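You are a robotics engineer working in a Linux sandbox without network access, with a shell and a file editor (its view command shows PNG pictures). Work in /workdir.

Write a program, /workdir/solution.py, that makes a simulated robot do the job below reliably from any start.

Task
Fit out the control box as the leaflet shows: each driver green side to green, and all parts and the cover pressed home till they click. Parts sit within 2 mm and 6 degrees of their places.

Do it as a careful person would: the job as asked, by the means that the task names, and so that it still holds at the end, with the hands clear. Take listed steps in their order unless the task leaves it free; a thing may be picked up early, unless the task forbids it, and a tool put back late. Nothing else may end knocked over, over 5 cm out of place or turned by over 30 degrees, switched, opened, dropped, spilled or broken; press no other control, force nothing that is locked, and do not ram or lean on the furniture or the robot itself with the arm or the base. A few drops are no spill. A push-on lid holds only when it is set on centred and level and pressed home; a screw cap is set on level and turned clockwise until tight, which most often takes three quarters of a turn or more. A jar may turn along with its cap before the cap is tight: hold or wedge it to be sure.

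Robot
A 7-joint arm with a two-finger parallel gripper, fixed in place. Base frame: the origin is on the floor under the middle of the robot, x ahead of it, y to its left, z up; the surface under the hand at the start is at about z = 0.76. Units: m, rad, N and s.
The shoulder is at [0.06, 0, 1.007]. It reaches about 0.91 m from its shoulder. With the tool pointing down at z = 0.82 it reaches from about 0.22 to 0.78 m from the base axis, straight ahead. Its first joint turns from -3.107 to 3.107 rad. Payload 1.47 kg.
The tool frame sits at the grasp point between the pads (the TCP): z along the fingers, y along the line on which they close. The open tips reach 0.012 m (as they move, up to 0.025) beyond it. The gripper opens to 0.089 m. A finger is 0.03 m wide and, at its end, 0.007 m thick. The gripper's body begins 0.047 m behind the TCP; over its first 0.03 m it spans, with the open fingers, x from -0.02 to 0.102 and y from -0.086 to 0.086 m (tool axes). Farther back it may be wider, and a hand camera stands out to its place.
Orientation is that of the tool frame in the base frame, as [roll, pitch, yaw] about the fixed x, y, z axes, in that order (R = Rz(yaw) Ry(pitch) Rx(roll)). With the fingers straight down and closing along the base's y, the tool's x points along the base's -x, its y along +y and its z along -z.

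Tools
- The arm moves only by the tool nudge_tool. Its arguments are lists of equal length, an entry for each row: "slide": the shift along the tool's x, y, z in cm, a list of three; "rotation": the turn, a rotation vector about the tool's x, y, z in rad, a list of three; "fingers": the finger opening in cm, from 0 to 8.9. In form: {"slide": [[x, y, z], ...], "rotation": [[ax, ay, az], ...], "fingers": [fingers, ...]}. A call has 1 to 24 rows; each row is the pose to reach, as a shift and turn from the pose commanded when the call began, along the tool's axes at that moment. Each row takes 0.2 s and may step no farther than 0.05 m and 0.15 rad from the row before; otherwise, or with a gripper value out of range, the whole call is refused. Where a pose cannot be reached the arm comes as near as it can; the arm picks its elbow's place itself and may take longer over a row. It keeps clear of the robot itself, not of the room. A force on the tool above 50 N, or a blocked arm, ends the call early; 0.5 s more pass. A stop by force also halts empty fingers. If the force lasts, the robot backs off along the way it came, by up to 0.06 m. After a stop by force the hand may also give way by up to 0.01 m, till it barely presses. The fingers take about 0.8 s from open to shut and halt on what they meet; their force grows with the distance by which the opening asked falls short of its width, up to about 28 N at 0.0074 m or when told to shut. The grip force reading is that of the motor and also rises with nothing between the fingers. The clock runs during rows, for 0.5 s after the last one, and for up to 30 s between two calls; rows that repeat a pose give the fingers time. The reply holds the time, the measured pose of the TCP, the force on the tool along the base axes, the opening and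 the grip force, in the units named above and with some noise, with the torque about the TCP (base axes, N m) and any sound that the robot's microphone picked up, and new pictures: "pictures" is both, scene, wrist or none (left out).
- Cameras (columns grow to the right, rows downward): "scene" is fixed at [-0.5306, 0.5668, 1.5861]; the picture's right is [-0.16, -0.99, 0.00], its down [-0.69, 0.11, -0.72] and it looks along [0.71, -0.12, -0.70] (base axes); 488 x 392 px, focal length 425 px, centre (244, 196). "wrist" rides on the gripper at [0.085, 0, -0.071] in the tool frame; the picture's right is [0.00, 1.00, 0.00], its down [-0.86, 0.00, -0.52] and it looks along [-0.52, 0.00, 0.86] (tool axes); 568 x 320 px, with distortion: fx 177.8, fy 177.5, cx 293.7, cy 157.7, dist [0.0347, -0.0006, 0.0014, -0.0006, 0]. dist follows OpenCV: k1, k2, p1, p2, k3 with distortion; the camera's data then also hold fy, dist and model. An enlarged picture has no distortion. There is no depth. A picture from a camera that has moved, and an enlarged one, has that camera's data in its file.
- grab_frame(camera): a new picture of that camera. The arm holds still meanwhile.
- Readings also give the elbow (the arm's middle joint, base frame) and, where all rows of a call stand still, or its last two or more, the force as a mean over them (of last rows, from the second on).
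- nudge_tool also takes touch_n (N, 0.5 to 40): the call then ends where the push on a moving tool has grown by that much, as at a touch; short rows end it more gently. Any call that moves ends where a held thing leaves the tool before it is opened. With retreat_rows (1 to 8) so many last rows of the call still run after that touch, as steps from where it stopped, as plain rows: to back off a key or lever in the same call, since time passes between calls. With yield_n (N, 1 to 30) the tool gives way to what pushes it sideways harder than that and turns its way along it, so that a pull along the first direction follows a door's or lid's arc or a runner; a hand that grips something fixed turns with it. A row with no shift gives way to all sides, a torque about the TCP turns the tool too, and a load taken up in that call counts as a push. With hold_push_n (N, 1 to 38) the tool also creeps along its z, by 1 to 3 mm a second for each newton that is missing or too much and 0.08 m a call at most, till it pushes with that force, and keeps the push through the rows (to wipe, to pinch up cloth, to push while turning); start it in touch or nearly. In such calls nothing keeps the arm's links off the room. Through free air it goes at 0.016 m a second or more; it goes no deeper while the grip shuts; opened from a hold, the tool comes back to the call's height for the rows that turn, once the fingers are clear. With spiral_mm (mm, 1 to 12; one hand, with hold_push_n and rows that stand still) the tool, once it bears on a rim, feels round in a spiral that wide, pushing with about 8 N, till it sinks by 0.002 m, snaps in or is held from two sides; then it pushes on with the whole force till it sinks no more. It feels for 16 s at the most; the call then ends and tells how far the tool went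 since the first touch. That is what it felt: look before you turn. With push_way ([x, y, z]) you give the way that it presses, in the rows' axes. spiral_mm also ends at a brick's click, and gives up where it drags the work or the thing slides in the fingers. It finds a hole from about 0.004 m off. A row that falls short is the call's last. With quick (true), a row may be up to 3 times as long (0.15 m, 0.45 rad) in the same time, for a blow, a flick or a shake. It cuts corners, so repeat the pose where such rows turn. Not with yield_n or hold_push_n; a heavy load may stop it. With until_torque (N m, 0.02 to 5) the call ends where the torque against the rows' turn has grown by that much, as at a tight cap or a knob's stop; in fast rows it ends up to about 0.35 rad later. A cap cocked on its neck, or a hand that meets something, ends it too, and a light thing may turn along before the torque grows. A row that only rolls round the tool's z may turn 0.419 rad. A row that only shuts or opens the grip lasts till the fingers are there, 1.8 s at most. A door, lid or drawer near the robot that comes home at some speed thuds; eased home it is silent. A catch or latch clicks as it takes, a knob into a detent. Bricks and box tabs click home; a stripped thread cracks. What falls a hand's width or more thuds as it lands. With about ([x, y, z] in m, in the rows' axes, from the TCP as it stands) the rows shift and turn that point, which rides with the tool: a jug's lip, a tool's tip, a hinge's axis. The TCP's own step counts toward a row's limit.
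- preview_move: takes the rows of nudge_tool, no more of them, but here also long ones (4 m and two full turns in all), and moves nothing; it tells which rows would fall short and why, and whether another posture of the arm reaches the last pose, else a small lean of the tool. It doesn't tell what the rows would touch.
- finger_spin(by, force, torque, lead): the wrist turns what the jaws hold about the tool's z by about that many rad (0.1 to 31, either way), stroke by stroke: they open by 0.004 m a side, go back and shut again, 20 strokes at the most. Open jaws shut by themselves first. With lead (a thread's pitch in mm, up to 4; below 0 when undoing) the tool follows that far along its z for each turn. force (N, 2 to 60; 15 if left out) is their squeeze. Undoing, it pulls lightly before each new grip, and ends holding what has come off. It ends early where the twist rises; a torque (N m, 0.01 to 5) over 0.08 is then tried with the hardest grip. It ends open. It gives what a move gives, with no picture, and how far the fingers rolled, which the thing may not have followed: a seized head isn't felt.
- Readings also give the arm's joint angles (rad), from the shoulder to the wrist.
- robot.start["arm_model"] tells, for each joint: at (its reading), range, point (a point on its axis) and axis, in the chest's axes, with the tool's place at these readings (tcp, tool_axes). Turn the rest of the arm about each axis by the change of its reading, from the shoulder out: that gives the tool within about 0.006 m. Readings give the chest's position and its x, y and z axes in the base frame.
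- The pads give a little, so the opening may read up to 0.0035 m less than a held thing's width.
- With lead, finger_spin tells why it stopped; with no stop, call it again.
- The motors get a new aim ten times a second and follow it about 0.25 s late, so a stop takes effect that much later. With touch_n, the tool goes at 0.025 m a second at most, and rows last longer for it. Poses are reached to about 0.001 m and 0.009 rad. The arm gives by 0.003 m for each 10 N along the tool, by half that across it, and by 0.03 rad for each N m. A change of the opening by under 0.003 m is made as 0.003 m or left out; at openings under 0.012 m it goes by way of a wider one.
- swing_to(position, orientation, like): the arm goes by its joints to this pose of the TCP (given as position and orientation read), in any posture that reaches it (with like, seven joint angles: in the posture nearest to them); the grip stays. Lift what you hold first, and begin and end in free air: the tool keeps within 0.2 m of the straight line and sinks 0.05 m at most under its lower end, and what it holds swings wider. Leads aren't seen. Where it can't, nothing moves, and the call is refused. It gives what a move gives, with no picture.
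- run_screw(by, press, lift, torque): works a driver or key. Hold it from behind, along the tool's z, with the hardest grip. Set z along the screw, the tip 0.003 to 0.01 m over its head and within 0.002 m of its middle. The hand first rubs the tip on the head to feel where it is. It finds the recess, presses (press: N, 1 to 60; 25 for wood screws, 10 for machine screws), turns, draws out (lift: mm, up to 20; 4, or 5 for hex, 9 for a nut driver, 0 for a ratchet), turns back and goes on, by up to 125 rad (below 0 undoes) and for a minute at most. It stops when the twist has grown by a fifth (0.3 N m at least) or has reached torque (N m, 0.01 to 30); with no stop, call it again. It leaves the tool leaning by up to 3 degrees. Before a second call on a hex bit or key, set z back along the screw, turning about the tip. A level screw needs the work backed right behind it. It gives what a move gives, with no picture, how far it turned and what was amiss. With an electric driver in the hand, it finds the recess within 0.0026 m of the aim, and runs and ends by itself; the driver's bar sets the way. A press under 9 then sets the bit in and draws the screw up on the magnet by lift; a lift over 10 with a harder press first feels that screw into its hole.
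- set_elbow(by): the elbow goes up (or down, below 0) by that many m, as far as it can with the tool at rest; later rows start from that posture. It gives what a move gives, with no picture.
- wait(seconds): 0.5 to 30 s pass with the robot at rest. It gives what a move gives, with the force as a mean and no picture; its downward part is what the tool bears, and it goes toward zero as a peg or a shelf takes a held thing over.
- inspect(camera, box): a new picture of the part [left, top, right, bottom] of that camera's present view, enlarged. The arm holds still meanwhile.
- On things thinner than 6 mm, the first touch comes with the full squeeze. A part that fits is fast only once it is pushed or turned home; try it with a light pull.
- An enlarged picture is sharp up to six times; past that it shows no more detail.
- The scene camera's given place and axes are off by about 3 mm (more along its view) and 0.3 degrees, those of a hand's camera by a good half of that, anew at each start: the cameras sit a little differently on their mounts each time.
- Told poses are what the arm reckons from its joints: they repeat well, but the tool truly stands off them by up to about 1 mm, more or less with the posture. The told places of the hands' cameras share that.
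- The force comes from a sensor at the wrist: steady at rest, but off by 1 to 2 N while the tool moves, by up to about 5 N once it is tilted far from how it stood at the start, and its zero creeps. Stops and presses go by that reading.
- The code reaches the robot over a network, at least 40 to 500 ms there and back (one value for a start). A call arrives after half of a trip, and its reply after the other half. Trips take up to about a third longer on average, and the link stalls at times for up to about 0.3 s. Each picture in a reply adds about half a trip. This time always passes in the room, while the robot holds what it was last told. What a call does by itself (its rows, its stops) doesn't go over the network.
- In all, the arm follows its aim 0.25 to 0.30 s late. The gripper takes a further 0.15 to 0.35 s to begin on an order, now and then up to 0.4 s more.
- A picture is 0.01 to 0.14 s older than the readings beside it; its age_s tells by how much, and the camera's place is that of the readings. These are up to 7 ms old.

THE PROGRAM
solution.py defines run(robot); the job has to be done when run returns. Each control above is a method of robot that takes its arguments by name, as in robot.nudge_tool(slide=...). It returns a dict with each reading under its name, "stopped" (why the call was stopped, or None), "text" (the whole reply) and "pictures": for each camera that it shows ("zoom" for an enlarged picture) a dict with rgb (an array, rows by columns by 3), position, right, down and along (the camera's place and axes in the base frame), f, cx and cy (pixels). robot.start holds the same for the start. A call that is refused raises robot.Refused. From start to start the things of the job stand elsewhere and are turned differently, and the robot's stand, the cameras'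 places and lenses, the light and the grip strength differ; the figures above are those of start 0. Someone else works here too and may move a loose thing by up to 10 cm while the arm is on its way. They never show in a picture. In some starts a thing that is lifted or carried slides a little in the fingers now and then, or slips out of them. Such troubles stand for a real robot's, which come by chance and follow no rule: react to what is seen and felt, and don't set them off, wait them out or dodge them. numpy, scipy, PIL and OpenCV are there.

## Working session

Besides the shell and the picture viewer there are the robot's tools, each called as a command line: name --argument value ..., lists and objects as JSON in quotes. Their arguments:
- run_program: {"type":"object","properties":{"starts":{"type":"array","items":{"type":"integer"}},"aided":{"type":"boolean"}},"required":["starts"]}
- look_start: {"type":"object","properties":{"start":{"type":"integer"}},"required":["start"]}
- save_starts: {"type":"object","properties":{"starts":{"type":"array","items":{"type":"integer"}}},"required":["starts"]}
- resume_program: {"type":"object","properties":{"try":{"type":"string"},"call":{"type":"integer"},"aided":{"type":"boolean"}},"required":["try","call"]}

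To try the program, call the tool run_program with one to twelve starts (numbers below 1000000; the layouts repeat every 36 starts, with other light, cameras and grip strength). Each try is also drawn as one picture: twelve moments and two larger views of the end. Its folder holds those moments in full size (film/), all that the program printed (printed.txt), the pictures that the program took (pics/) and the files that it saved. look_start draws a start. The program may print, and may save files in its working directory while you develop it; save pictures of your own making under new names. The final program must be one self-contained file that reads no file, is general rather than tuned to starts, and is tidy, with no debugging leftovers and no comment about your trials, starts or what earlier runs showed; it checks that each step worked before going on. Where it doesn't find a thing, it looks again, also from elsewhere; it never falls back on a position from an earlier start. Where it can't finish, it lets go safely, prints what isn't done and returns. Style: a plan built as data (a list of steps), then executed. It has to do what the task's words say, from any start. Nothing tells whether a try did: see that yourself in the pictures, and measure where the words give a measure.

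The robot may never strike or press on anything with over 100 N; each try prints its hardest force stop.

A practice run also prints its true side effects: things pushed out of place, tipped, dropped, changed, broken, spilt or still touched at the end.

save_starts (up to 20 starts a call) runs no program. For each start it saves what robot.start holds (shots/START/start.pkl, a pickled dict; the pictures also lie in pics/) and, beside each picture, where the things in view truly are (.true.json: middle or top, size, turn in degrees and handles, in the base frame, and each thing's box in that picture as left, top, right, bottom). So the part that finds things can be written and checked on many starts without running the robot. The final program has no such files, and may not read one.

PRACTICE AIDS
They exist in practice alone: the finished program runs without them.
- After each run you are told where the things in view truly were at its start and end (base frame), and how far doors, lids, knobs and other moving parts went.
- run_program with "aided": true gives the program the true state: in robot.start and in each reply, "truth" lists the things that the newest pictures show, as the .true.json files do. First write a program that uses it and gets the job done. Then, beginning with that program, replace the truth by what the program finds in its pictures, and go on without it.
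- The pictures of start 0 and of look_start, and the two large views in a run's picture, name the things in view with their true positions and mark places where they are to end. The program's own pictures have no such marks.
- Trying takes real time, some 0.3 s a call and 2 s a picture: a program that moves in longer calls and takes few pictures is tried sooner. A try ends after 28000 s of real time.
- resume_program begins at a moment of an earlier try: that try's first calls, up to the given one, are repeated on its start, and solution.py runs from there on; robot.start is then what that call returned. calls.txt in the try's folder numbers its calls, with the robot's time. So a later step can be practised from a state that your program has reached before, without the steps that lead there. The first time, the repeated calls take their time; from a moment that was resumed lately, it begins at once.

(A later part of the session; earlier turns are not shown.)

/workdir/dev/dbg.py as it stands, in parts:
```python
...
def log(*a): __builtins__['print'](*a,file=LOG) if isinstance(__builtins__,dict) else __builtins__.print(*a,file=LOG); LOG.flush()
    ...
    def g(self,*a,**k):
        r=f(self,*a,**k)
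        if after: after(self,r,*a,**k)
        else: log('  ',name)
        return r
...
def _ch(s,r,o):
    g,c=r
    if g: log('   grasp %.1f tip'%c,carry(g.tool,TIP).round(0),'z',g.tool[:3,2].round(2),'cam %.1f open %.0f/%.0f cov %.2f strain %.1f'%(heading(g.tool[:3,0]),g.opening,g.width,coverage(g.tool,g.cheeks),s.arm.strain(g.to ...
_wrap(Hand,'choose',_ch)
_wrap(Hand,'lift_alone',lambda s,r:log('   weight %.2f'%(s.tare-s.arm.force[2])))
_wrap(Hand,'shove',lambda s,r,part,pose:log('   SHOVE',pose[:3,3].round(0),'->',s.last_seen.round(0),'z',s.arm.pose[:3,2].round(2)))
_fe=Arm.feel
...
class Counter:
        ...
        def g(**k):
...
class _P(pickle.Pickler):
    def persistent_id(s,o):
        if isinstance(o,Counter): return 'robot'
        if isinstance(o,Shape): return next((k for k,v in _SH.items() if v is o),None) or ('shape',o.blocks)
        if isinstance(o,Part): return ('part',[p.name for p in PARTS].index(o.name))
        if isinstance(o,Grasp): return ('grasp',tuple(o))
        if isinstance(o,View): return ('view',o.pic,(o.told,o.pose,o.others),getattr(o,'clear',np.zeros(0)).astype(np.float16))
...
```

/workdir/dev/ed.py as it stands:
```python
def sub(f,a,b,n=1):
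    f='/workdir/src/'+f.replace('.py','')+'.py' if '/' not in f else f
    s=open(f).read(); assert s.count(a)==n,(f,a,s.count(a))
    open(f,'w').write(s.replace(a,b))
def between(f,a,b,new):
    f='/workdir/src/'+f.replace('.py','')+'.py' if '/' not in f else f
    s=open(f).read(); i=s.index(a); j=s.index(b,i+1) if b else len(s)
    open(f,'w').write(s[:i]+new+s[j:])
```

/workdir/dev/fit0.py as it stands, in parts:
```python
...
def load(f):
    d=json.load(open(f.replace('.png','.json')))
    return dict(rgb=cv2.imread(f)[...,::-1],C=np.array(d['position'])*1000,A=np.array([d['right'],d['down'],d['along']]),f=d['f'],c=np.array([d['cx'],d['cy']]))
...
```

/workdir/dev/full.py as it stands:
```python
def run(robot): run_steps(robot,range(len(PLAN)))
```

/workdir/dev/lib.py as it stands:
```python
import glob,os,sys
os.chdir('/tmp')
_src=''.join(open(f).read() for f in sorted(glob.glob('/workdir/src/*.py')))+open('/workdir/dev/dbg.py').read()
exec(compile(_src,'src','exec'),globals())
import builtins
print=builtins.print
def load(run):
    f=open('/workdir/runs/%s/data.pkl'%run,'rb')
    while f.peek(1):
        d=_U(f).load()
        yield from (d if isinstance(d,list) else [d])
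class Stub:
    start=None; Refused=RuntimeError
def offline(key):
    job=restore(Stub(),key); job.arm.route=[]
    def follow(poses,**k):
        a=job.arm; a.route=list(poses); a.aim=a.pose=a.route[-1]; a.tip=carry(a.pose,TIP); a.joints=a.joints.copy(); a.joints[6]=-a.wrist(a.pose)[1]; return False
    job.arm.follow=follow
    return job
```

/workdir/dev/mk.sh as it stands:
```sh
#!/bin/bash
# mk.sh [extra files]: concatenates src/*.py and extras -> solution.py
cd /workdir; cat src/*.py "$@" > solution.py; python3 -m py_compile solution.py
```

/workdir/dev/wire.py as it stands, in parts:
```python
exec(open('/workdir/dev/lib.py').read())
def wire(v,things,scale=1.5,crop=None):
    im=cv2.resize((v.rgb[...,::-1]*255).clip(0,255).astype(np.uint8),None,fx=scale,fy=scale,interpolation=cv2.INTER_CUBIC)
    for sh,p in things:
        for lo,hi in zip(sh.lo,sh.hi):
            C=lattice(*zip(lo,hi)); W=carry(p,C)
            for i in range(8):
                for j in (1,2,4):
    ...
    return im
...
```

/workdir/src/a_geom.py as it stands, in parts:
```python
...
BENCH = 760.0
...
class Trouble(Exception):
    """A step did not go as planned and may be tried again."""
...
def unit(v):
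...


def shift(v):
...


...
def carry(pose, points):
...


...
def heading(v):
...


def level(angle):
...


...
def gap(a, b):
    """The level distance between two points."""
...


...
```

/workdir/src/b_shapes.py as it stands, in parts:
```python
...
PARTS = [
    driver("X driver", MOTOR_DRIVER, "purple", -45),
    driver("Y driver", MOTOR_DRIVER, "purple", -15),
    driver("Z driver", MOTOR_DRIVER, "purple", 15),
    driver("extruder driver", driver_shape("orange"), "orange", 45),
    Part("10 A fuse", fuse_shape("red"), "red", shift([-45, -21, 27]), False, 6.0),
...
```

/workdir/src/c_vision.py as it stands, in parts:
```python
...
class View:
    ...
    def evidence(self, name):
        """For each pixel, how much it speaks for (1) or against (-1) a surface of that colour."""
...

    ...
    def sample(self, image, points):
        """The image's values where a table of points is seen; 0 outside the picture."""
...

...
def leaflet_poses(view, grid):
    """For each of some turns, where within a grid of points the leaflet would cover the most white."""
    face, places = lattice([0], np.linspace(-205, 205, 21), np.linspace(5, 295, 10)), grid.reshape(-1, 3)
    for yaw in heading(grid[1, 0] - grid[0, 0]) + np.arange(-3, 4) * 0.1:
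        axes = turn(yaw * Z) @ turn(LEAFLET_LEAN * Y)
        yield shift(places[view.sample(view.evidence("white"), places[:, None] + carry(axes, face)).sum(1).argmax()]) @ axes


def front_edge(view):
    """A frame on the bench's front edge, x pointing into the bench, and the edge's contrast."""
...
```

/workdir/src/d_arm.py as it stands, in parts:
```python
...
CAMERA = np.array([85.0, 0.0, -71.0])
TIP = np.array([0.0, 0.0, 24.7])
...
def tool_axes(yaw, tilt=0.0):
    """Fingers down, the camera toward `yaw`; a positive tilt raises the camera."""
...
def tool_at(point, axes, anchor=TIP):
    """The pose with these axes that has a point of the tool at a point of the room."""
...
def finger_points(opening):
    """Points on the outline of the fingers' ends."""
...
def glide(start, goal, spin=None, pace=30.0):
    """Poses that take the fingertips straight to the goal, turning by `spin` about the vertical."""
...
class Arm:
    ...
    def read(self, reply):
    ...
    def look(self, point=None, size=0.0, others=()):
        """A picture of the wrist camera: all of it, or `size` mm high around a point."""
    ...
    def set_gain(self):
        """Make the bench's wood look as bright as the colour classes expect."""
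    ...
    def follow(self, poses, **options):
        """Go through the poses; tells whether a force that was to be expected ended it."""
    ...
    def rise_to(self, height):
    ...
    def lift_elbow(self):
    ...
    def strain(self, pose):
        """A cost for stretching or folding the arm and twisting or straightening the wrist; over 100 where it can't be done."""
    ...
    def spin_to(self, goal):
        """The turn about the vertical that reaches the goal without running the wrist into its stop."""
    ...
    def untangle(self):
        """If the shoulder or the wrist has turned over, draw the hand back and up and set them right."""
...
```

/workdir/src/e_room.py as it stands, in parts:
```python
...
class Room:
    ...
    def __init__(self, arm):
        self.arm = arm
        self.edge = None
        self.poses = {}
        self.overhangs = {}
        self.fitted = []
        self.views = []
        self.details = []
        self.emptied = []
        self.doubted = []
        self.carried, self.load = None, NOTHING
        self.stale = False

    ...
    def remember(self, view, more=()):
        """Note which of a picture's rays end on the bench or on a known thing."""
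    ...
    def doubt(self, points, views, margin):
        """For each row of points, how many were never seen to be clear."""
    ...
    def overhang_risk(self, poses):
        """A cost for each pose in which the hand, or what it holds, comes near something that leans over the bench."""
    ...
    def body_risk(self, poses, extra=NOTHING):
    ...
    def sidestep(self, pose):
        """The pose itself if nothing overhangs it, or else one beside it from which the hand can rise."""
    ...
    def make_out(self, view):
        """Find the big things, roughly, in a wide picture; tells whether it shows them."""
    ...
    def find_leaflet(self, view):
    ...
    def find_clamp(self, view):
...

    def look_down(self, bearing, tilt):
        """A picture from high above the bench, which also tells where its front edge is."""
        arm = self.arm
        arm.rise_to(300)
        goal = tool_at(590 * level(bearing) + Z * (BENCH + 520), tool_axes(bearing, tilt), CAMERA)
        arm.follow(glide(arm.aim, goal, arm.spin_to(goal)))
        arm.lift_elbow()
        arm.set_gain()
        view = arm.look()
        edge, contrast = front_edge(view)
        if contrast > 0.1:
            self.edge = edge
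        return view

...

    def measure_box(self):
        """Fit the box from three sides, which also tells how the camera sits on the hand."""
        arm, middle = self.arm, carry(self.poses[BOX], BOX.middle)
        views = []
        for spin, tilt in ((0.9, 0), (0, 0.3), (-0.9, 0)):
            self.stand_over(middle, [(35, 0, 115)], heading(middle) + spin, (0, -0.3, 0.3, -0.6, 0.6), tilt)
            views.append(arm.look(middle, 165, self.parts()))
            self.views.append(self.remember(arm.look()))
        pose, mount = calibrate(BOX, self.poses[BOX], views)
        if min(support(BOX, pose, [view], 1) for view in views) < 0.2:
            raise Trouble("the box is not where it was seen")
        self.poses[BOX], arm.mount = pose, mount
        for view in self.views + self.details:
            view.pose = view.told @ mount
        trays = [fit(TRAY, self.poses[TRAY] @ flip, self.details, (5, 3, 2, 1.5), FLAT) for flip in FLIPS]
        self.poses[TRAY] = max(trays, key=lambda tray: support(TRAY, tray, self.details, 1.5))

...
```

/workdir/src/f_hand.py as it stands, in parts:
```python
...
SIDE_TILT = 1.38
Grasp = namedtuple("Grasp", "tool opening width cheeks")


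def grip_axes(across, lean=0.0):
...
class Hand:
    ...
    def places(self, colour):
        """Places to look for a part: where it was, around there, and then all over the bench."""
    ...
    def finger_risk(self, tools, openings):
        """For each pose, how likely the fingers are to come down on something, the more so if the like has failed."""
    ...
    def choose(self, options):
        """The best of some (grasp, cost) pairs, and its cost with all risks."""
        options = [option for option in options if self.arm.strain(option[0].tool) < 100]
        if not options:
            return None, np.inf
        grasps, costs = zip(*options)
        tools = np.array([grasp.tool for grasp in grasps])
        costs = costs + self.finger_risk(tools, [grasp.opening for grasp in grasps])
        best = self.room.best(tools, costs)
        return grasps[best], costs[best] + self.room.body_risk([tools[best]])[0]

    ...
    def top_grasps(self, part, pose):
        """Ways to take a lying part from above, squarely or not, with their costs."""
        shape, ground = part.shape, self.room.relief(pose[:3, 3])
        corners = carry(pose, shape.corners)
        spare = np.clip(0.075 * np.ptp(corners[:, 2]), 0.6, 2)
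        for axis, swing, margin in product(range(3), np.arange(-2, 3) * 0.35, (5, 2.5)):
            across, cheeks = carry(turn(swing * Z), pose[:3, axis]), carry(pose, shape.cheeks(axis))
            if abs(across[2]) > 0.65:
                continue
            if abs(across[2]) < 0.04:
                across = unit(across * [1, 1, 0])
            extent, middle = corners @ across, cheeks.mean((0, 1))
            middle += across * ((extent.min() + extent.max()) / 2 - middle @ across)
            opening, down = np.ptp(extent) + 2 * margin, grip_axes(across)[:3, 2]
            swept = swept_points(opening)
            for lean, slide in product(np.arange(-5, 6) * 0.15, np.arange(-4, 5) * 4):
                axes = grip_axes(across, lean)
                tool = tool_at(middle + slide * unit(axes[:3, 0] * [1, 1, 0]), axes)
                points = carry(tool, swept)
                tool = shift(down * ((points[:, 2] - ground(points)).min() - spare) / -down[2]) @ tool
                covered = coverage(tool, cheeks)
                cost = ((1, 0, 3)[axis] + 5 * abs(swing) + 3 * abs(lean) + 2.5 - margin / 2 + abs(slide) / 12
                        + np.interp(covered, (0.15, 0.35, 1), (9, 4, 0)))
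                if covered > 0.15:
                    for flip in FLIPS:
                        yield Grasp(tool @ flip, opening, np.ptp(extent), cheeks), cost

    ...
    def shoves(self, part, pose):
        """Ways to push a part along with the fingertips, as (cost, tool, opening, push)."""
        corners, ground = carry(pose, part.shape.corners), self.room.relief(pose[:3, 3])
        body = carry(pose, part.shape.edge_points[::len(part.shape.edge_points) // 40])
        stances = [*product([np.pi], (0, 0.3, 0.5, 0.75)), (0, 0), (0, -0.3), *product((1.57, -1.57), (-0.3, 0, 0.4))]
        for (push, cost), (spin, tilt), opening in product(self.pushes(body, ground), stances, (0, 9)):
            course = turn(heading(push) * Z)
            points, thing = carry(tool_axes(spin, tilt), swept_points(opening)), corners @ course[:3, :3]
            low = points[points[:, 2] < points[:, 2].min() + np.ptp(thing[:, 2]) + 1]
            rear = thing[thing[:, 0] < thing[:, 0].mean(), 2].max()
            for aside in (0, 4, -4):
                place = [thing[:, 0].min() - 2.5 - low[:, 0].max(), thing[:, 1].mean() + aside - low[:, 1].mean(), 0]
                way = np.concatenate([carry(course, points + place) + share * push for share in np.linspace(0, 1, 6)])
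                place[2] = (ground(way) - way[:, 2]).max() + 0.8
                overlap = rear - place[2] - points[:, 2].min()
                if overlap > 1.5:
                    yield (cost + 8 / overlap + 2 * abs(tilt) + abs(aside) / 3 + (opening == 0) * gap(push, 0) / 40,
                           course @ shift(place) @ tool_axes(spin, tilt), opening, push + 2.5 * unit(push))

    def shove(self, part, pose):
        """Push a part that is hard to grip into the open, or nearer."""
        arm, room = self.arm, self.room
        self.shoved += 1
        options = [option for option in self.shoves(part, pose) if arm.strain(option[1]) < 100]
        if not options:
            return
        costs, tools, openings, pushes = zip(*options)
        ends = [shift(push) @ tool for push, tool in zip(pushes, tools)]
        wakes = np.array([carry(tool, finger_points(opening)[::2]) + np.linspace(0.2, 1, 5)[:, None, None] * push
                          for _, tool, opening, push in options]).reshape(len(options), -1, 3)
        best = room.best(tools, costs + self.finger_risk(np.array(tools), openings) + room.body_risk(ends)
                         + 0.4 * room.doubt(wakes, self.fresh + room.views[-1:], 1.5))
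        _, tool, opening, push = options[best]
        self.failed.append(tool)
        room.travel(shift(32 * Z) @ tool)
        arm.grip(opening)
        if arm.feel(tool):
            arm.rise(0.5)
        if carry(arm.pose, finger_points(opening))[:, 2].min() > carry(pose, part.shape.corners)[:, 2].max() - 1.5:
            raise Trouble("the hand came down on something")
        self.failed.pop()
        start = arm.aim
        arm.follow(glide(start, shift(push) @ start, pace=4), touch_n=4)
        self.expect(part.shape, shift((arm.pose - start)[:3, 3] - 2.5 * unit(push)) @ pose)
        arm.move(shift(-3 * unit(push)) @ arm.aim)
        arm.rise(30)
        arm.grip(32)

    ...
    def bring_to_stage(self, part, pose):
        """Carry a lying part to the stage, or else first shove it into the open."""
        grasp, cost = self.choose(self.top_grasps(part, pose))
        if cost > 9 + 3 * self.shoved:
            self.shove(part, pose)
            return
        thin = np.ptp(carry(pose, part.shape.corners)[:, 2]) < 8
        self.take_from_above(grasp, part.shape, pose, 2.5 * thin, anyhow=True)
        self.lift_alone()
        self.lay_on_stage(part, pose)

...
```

View /tmp/m.png

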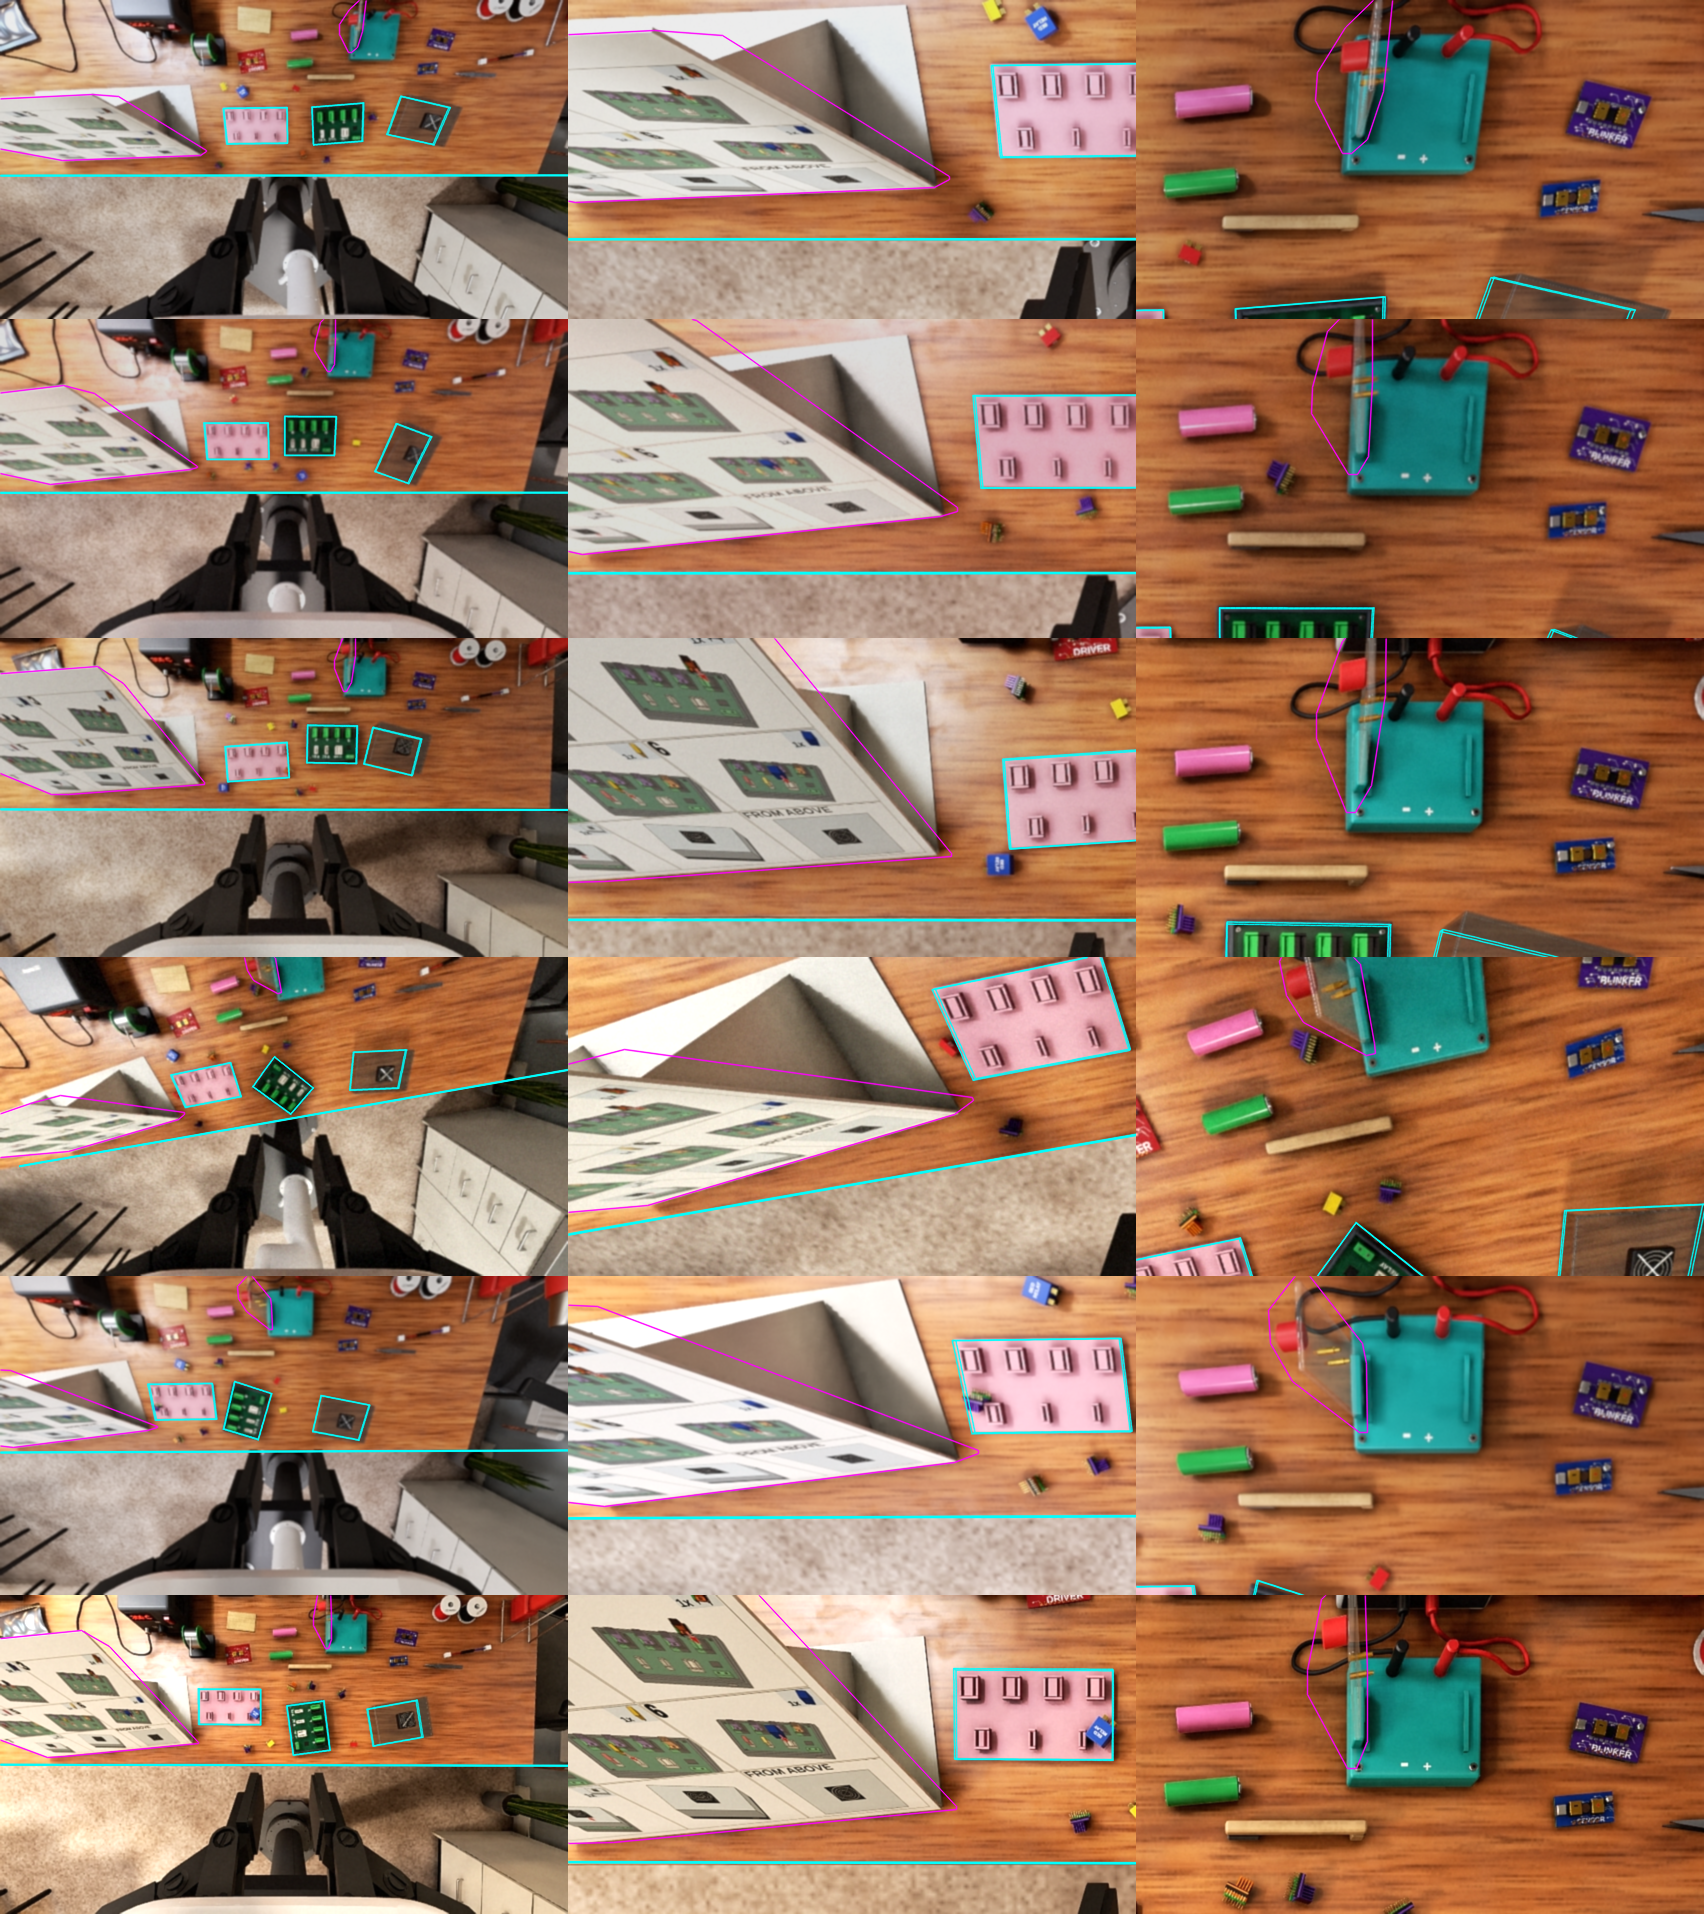

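```bash
cd /workdir && cat > /tmp/e2.py <<'E'
exec(open('/workdir/dev/ed.py').read())
between('e_room','    def look_down(self, bearing, tilt):','    def measure_box(self):','''    def look_down(self, aside):
        """A picture from high above, aimed to have the bench's front edge just past the fingers."""
        arm = self.arm
        bearing, reach = heading(self.edge[:3, 0]) + aside, gap(self.edge[:3, 3], 0) + 130
        axes = tool_axes(bearing, 0.4 + max(reach - 590, 0) / 600)
        goal = tool_at(np.clip(reach, 470, 590) * level(bearing) + Z * (BENCH + 520), axes, CAMERA)
        arm.rise_to(300)
        arm.follow(glide(arm.aim, goal, arm.spin_to(goal)))
        arm.lift_elbow()
        arm.set_gain()
        return arm.look()

    def overview(self):
        """Look at the bench until its edge shows where it was aimed at, if need be also from both sides."""
        self.arm.untangle()
        for aside in (0, 0, 0, 0.5, -0.5):
            view, aimed = self.look_down(aside), self.edge
            edge, contrast = front_edge(view)
            if contrast > 0.1:
                self.edge = edge
                if (aside or gap(edge[:3, 3], aimed[:3, 3]) < 30) and self.make_out(view):
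                    self.find_leaflet(view)
                    self.find_clamp(view)
                    return
        raise Trouble("the control box is nowhere to be seen")

''')
sub('e_room','        self.edge = None\n','        self.edge = shift([460, 0, BENCH])  # Only where the camera first looks for it.\n')
sub('c_vision','''        yield shift(places[view.sample(view.evidence("white"), places[:, None] + carry(axes, face)).sum(1).argmax()]) @ axes
''','''        scores = view.sample(view.evidence("white"), places[:, None] + carry(axes, face)).sum(1)
        yield shift(places[scores.argmax()]) @ axes
''')
sub('f_hand','''Grasp = namedtuple("Grasp", "tool opening width cheeks")
''','''Grasp = namedtuple("Grasp", "tool opening width cheeks")
Shove = namedtuple("Shove", "tool opening push")
''')
sub('f_hand','''as (cost, tool, opening, push)."""''','''with their costs."""''')
sub('f_hand','''                    yield (cost + 8 / overlap + 2 * abs(tilt) + abs(aside) / 3 + (opening == 0) * gap(push, 0) / 40,
                           course @ shift(place) @ tool_axes(spin, tilt), opening, push + 2.5 * unit(push))
''','''                    yield (Shove(course @ shift(place) @ tool_axes(spin, tilt), opening, push + 2.5 * unit(push)),
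                           cost + 8 / overlap + 2 * abs(tilt) + abs(aside) / 3 + (opening == 0) * gap(push, 0) / 40)

    def choose_shove(self, part, pose):
        """The best way to push a part that is hard to grip into the open, or nearer, and its cost with all risks."""
        room = self.room
        options = [option for option in self.shoves(part, pose) if self.arm.strain(option[0].tool) < 100]
        if not options:
            return None, np.inf
        shoves, costs = zip(*options)
        wakes = np.array([carry(tool, finger_points(opening)[::2]) + np.linspace(0.2, 1, 5)[:, None, None] * push
                          for tool, opening, push in shoves]).reshape(len(shoves), -1, 3)
        costs += 0.4 * room.doubt(wakes, self.fresh + room.views[-1:], 1.5)
        for share in (0.5, 1):
            costs += 0.5 * room.body_risk([shift(share * push) @ tool for tool, _, push in shoves])
        return self.choose(zip(shoves, costs))
''')
between('f_hand','    def shove(self, part, pose):','        self.failed.append(tool)\n        room.travel','''    def shove(self, part, pose, tool, opening, push):
        arm, room = self.arm, self.room
        self.shoved += 1
''')
sub('f_hand','''        if cost > 9 + 3 * self.shoved:
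            self.shove(part, pose)
            return
''','''        if cost > 9 + 3 * self.shoved:
            shove, price = self.choose_shove(part, pose)
            if price < 1.6 * cost:
                self.shove(part, pose, *shove)
                return
''')
sub('f_hand','"""The best of some (grasp, cost) pairs, and its cost with all risks."""','"""The best of some grasps or shoves with their costs, and its cost with all risks."""')
sub('/workdir/dev/dbg.py',"lambda s,r,part,pose:log('   SHOVE'","lambda s,r,part,pose,*a:log('   SHOVE'")
sub('/workdir/dev/dbg.py',"    if g: log('   grasp","    if isinstance(g,Shove): log('   shove %.1f tip'%c,carry(g.tool,TIP).round(0),'z',g.tool[:3,2].round(2),'cam %.1f open %d'%(heading(g.tool[:3,0]),g.opening),g.push.round(0),'risk %.1f %.1f %.1f'%(s.finger_risk(g.tool[None],[g.opening])[0],s.room.body_risk([g.tool])[0],s.room.overhang_risk([g.tool])[0]))\n    elif g: log('   grasp")
sub('/workdir/dev/dbg.py',"s.room.body_risk([g.tool])[0]))\n_wrap(Hand,'choose'","s.room.body_risk([g.tool])[0]),'%.1f'%s.room.overhang_risk([g.tool])[0])\n_wrap(Hand,'choose'")
sub('/workdir/dev/dbg.py',"if isinstance(o,Grasp): return","if isinstance(o,Shove): return None\n        if isinstance(o,Grasp): return")
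E
python3 /tmp/e2.py && grep -n "edge is" src/*.py; cat > /tmp/t5.py <<'E'
exec(open('/workdir/dev/wire.py').read())
over=next(load('059_start27'))['over']
R=[d for d in load('056_start27') if d['kind']=='pose']
for key,part,d in (('59187_233',PARTS[2],[d for d in R if gap(d['near'],np.array([526,450,0]))<12][0]),('59187_514',PARTS[4],[d for d in R if d['shape'] is PARTS[4].shape][0]),('59187_514',PARTS[4],[d for d in R if d['shape'] is PARTS[4].shape][1]),('59187_514',PARTS[4],[d for d in R if d['shape'] is PARTS[4].shape][2])):
    job=offline(key); room,hand,arm=job.room,job.hand,job.arm; room.overhangs=over
    pose=d['result'][1]; hand.fresh=[room.remember(v,[(part.shape,pose)]) for v in d['views']]
    t=time.time(); g,c=hand.choose(hand.top_grasps(part,pose)); t1=time.time(); hand.choose_shove(part,pose); t2=time.time()
    room.sidestep(shift(32*Z)@g.tool); log('%.1f %.1f %.1f'%(t1-t,t2-t1,time.time()-t2))
E
python3 /tmp/t5.py; cat /tmp/log.txt
```

```text
   grasp 21.5 tip [534. 441. 770.] z [ 0.45 -0.34 -0.83] cam 2.5 open 40/30 cov 0.39 strain 0.1 risk 0.0 11.8 1.3
   shove 82.4 tip [502. 467. 767.] z [ 0.28  0.28 -0.92] cam 0.8 open 9 [ 12. -12.   0.] risk 0.0 3.8 1.7
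     SIDESTEP [534. 441. 802.] [-43. -25.  20.]
1.4 3.6 0.1
   grasp 14.9 tip [163. 516. 769.] z [-0.39  0.21 -0.9 ] cam -0.7 open 27/22 cov 0.15 strain 0.2 risk 0.6 0.0 0.0
   shove 51.3 tip [181. 528. 770.] z [-0.26  0.15 -0.96] cam -0.5 open 0 [-29. -50.   0.] risk 0.6 5.2 2.8
1.1 2.8 0.0
   grasp 13.2 tip [160. 514. 767.] z [-0.37  0.22 -0.9 ] cam -0.5 open 32/22 cov 0.22 strain 0.2 risk 1.7 0.0 0.0
   shove 67.8 tip [181. 527. 766.] z [-0.21  0.21 -0.96] cam -0.8 open 0 [-23. -23.   0.] risk 3.3 5.2 1.2
1.0 2.4 0.0
   grasp 24.9 tip [141. 506. 769.] z [-0.55  0.14 -0.83] cam -0.3 open 29/19 cov 0.24 strain 0.1 risk 14.3 1.5 1.5
   shove 122.7 tip [156. 529. 771.] z [ 0.18  0.66 -0.73] cam 1.3 open 0 [-15. -56.   0.] risk 15.6 62.9 44.9
1.2 3.2 0.0
```

```bash
cd /workdir && bash dev/mk.sh dev/dbg.py dev/full.py; cat dev/b.sh
```

```text
#!/bin/bash
bash /workdir/dev/brief.sh "$@" | cut -c1-150 | grep -v "examine.* 0.0[0-9] " | grep -v "^[A-Za-z0-9 ]*\[t=" | grep -v ">>   stopped in row" | sed 's/stopped in row [0-9]*: the held thing left the tool; the commanded pose is */DROP /'
```

run_program --starts '[27,63,99,13]' --aided true

```text
start 27: the program ran to its end; ended at 1956 s after 851 calls; force stops 1, the hardest at 50 N; side effects: none; picture: runs/060_start27/film.png
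truly, at the start (base frame, m): control box middle [0.368, 0.263, 0.774], turned 87.0 degrees; motor driver middle [0.122, 0.416, 0.767], turned 19.0 degrees; motor driver middle [0.525, 0.448, 0.767], turned 103.0 degrees; motor driver middle [0.469, 0.318, 0.767], turned -155.0 degrees; extruder driver middle [0.333, 0.467, 0.767], turned -110.0 degrees; ten-amp fuse middle [0.17, 0.509, 0.764], turned 154.0 degrees; twenty-amp fuse middle [0.427, 0.356, 0.762], turned -85.0 degrees; bed relay middle [0.274, 0.554, 0.768], turned 174.0 degrees; fan cover middle [0.552, 0.075, 0.789], turned -52.0 degrees; antistatic holder middle [0.249, 0.447, 0.766], turned -45.0 degrees; driver board middle [0.364, 0.562, 0.764], turned -37.0 degrees; lithium cell middle [0.445, 0.472, 0.769], turned -40.0 degrees; solder reel middle [0.298, 0.638, 0.796], turned -45.0 degrees; flux brush middle [0.477, 0.393, 0.769], turned -45.0 degrees; test cradle clamp middle [0.56, 0.43, 0.847], turned to 105.0 degrees (shut 0.0, open 105.0); soldering station power switch middle [0.293, 0.712, 0.819], turned to -12.0 degrees (shut -12.0, open 12.0)
truly, at the end (base frame, m): control box middle [0.372, 0.266, 0.774], turned 88.0 degrees; motor driver middle [0.347, 0.252, 0.792], turned 88.0 degrees; motor driver middle [0.348, 0.282, 0.792], turned 88.0 degrees; motor driver middle [0.346, 0.222, 0.792], turned 88.0 degrees; extruder driver middle [0.349, 0.312, 0.792], turned 88.0 degrees; ten-amp fuse middle [0.392, 0.22, 0.79], turned 88.0 degrees; twenty-amp fuse middle [0.393, 0.248, 0.79], turned 88.0 degrees; bed relay middle [0.394, 0.281, 0.797], turned -92.0 degrees; fan cover middle [0.372, 0.266, 0.806], turned -92.0 degrees; flux brush middle [0.477, 0.393, 0.769], turned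 -45.0 degrees; test cradle clamp middle [0.56, 0.43, 0.847], turned to 105.0 degrees (shut 0.0, open 105.0); lithium cell middle [0.445, 0.472, 0.769], turned -40.0 degrees; antistatic holder middle [0.249, 0.447, 0.766], turned -45.0 degrees; test cradle middle [0.611, 0.386, 0.776], turned -45.0 degrees; lithium cell middle [0.496, 0.509, 0.769], turned -40.0 degrees; driver board middle [0.364, 0.562, 0.764], turned -37.0 degrees
truly, parts that move: test cradle clamp turns from 0 (shut) to 105 (open) degrees: 105 at the start, 105 to 105 on the way, 105 at the end; soldering station power switch turns from -12 (shut) to 12 (open) degrees: -12 at the start, -12 to -12 on the way, -12 at the end; soldering station heat dial turns from 0 (shut) to 180 (open) degrees: 0 at the start, 0 to 0 on the way, 0 at the end; reflow hot plate power switch turns from -12 (shut) to 12 (open) degrees: -12 at the start, -12 to -12 on the way, -12 at the end; bench power supply power switch turns from -12 (shut) to 12 (open) degrees: -12 at the start, -12 to -12 on the way, -12 at the end; reflow hot plate start button slides from 0 (shut) to 3 (open) mm: -0 at the start, -0 to -0 on the way, -0 at the end; bench power supply volts dial turns from 0 (shut) to 270 (open) degrees: 0 at the start, 0 to 0 on the way, 0 at the end; heat gun power switch turns from -12 (shut) to 12 (open) degrees: -12 at the start, -12 to -12 on the way, -12 at the end

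start 63: the program ran to its end; ended at 1533 s after 768 calls; force stops 1, the hardest at 50 N; side effects: none; picture: runs/060_start63/film.png
truly, at the start (base frame, m): control box middle [0.368, 0.263, 0.774], turned 87.0 degrees; motor driver middle [0.122, 0.416, 0.767], turned 19.0 degrees; motor driver middle [0.525, 0.448, 0.767], turned 103.0 degrees; motor driver middle [0.469, 0.318, 0.767], turned -155.0 degrees; extruder driver middle [0.333, 0.467, 0.767], turned -110.0 degrees; twenty-amp fuse middle [0.427, 0.356, 0.762], turned -85.0 degrees; bed relay middle [0.274, 0.554, 0.768], turned 174.0 degrees; fan cover middle [0.552, 0.075, 0.789], turned -52.0 degrees; test cradle clamp middle [0.56, 0.43, 0.847], turned to 105.0 degrees (shut 0.0, open 105.0); flux brush middle [0.477, 0.393, 0.769], turned -45.0 degrees; lithium cell middle [0.445, 0.472, 0.769], turned -40.0 degrees; test cradle middle [0.611, 0.386, 0.776], turned -45.0 degrees; sensor board middle [0.668, 0.23, 0.764], turned -40.0 degrees; black banana plug middle [0.624, 0.427, 0.793], turned -45.0 degrees; red banana plug middle [0.653, 0.398, 0.793], turned -45.0 degrees; antistatic holder middle [0.249, 0.447, 0.766], turned -45.0 degrees
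truly, at the end (base frame, m): control box middle [0.368, 0.263, 0.774], turned 87.0 degrees; motor driver middle [0.342, 0.249, 0.792], turned 87.0 degrees; motor driver middle [0.34, 0.219, 0.792], turned 87.0 degrees; extruder driver middle [0.345, 0.309, 0.792], turned 87.0 degrees; ten-amp fuse middle [0.386, 0.217, 0.79], turned 87.0 degrees; twenty-amp fuse middle [0.387, 0.245, 0.79], turned 86.0 degrees; bed relay middle [0.389, 0.277, 0.797], turned -93.0 degrees; fan cover middle [0.368, 0.263, 0.806], turned -93.0 degrees; flux brush middle [0.477, 0.393, 0.769], turned -45.0 degrees; test cradle clamp middle [0.56, 0.43, 0.847], turned to 105.0 degrees (shut 0.0, open 105.0); lithium cell middle [0.445, 0.472, 0.769], turned -40.0 degrees; antistatic holder middle [0.249, 0.447, 0.766], turned -45.0 degrees; test cradle middle [0.611, 0.386, 0.776], turned -45.0 degrees; lithium cell middle [0.496, 0.509, 0.769], turned -40.0 degrees; driver board middle [0.364, 0.562, 0.764], turned -37.0 degrees; black test lead middle [0.608, 0.469, 0.775]
truly, parts that move: test cradle clamp turns from 0 (shut) to 105 (open) degrees: 105 at the start, 105 to 105 on the way, 105 at the end; bench power supply volts dial turns from 0 (shut) to 270 (open) degrees: 0 at the start, 0 to 0 on the way, 0 at the end; heat gun trigger slides from 0 (shut) to 8 (open) mm: -0 at the start, -0 to -0 on the way, -0 at the end; soldering station power switch turns from -12 (shut) to 12 (open) degrees: -12 at the start, -12 to -12 on the way, -12 at the end; soldering station heat dial turns from 0 (shut) to 180 (open) degrees: 0 at the start, 0 to 0 on the way, 0 at the end; cell charger test button slides from 0 (shut) to 3 (open) mm: -0 at the start, -0 to -0 on the way, -0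 at the end; bench power supply power switch turns from -12 (shut) to 12 (open) degrees: -12 at the start, -12 to -12 on the way, -12 at the end; heat gun power switch turns from -12 (shut) to 12 (open) degrees: -12 at the start, -12 to -12 on the way, -12 at the end

start 99: the program ran to its end; ended at 1695 s after 848 calls; force stops 0; side effects: none; picture: runs/060_start99/film.png
truly, at the start (base frame, m): control box middle [0.368, 0.263, 0.774], turned 87.0 degrees; motor driver middle [0.122, 0.416, 0.767], turned 19.0 degrees; motor driver middle [0.525, 0.448, 0.767], turned 103.0 degrees; motor driver middle [0.469, 0.318, 0.767], turned -155.0 degrees; extruder driver middle [0.333, 0.467, 0.767], turned -110.0 degrees; twenty-amp fuse middle [0.427, 0.356, 0.762], turned -85.0 degrees; bed relay middle [0.274, 0.554, 0.768], turned 174.0 degrees; fan cover middle [0.552, 0.075, 0.789], turned -52.0 degrees; test cradle clamp middle [0.56, 0.43, 0.847], turned to 105.0 degrees (shut 0.0, open 105.0); flux brush middle [0.477, 0.393, 0.769], turned -45.0 degrees; lithium cell middle [0.445, 0.472, 0.769], turned -40.0 degrees; antistatic holder middle [0.249, 0.447, 0.766], turned -45.0 degrees; test cradle middle [0.611, 0.386, 0.776], turned -45.0 degrees; black banana plug middle [0.624, 0.427, 0.793], turned -45.0 degrees; lithium cell middle [0.496, 0.509, 0.769], turned -40.0 degrees; red banana plug middle [0.653, 0.398, 0.793], turned -45.0 degrees
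truly, at the end (base frame, m): control box middle [0.368, 0.264, 0.774], turned 87.0 degrees; motor driver middle [0.34, 0.22, 0.792], turned 87.0 degrees; motor driver middle [0.344, 0.28, 0.792], turned 87.0 degrees; motor driver middle [0.342, 0.25, 0.792], turned 87.0 degrees; extruder driver middle [0.345, 0.31, 0.792], turned 87.0 degrees; ten-amp fuse middle [0.386, 0.217, 0.79], turned 88.0 degrees; twenty-amp fuse middle [0.387, 0.245, 0.79], turned 87.0 degrees; bed relay middle [0.389, 0.278, 0.797], turned -93.0 degrees; fan cover middle [0.368, 0.264, 0.806], turned -93.0 degrees; flux brush middle [0.48, 0.393, 0.769], turned -46.0 degrees; test cradle clamp middle [0.56, 0.43, 0.847], turned to 105.0 degrees (shut 0.0, open 105.0); lithium cell middle [0.445, 0.472, 0.769], turned -40.0 degrees; antistatic holder middle [0.249, 0.447, 0.766], turned -45.0 degrees; test cradle middle [0.611, 0.386, 0.776], turned -45.0 degrees; lithium cell middle [0.496, 0.509, 0.769], turned -40.0 degrees; driver board middle [0.364, 0.562, 0.764], turned -37.0 degrees
truly, parts that move: test cradle clamp turns from 0 (shut) to 105 (open) degrees: 105 at the start, 105 to 105 on the way, 105 at the end; bench power supply volts dial turns from 0 (shut) to 270 (open) degrees: 0 at the start, 0 to 0 on the way, 0 at the end; soldering station power switch turns from -12 (shut) to 12 (open) degrees: -12 at the start, -12 to -12 on the way, -12 at the end; soldering station heat dial turns from 0 (shut) to 180 (open) degrees: 0 at the start, 0 to 0 on the way, 0 at the end; heat gun trigger slides from 0 (shut) to 8 (open) mm: -0 at the start, -0 to -0 on the way, -0 at the end; cell charger test button slides from 0 (shut) to 3 (open) mm: -0 at the start, -0 to -0 on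 the way, -0 at the end; bench power supply power switch turns from -12 (shut) to 12 (open) degrees: -12 at the start, -12 to -12 on the way, -12 at the end; heat gun power switch turns from -12 (shut) to 12 (open) degrees: -12 at the start, -12 to -12 on the way, -12 at the end

start 13: the program ran to its end; ended at 1530 s after 693 calls; force stops 1, the hardest at 50 N; side effects: none; picture: runs/060_start13/film.png
truly, at the start (base frame, m): control box middle [0.607, -0.06, 0.774], turned -90.0 degrees; motor driver middle [0.767, -0.045, 0.767], turned 63.0 degrees; motor driver middle [0.52, 0.033, 0.767], turned 40.0 degrees; motor driver middle [0.519, 0.111, 0.767], turned 17.0 degrees; extruder driver middle [0.493, 0.218, 0.767], turned 78.0 degrees; ten-amp fuse middle [0.703, 0.144, 0.762], turned 38.0 degrees; twenty-amp fuse middle [0.586, -0.194, 0.762], turned 175.0 degrees; bed relay middle [0.494, -0.04, 0.768], turned 123.0 degrees; fan cover middle [0.558, -0.325, 0.789], turned -21.0 degrees
truly, at the end (base frame, m): control box middle [0.607, -0.06, 0.774], turned -90.0 degrees; motor driver middle [0.632, -0.075, 0.792], turned -90.0 degrees; motor driver middle [0.632, -0.015, 0.792], turned -90.0 degrees; motor driver middle [0.632, -0.045, 0.792], turned -90.0 degrees; extruder driver middle [0.632, -0.105, 0.792], turned -90.0 degrees; ten-amp fuse middle [0.586, -0.015, 0.79], turned -91.0 degrees; bed relay middle [0.586, -0.076, 0.797], turned 90.0 degrees; fan cover middle [0.607, -0.06, 0.806], turned 90.0 degrees; flux brush middle [0.715, -0.06, 0.769], turned -90.0 degrees; test cradle clamp middle [0.8, -0.093, 0.847], turned to 105.0 degrees (shut 0.0, open 105.0); lithium cell middle [0.748, 0.019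, 0.769], turned -85.0 degrees; antistatic holder middle [0.592, 0.14, 0.766], turned -90.0 degrees; lithium cell middle [0.811, 0.009, 0.769], turned -85.0 degrees; test cradle middle [0.805, -0.16, 0.776], turned -90.0 degrees; driver board middle [0.755, 0.14, 0.764], turned -82.0 degrees; black test lead middle [0.862, -0.099, 0.775]
truly, parts that move: test cradle clamp turns from 0 (shut) to 105 (open) degrees: 105 at the start, 105 to 105 on the way, 105 at the end; soldering station power switch turns from -12 (shut) to 12 (open) degrees: -12 at the start, -12 to -12 on the way, -12 at the end; soldering station heat dial turns from 0 (shut) to 180 (open) degrees: 0 at the start, 0 to 0 on the way, 0 at the end; reflow hot plate power switch turns from -12 (shut) to 12 (open) degrees: -12 at the start, -12 to -12 on the way, -12 at the end
```

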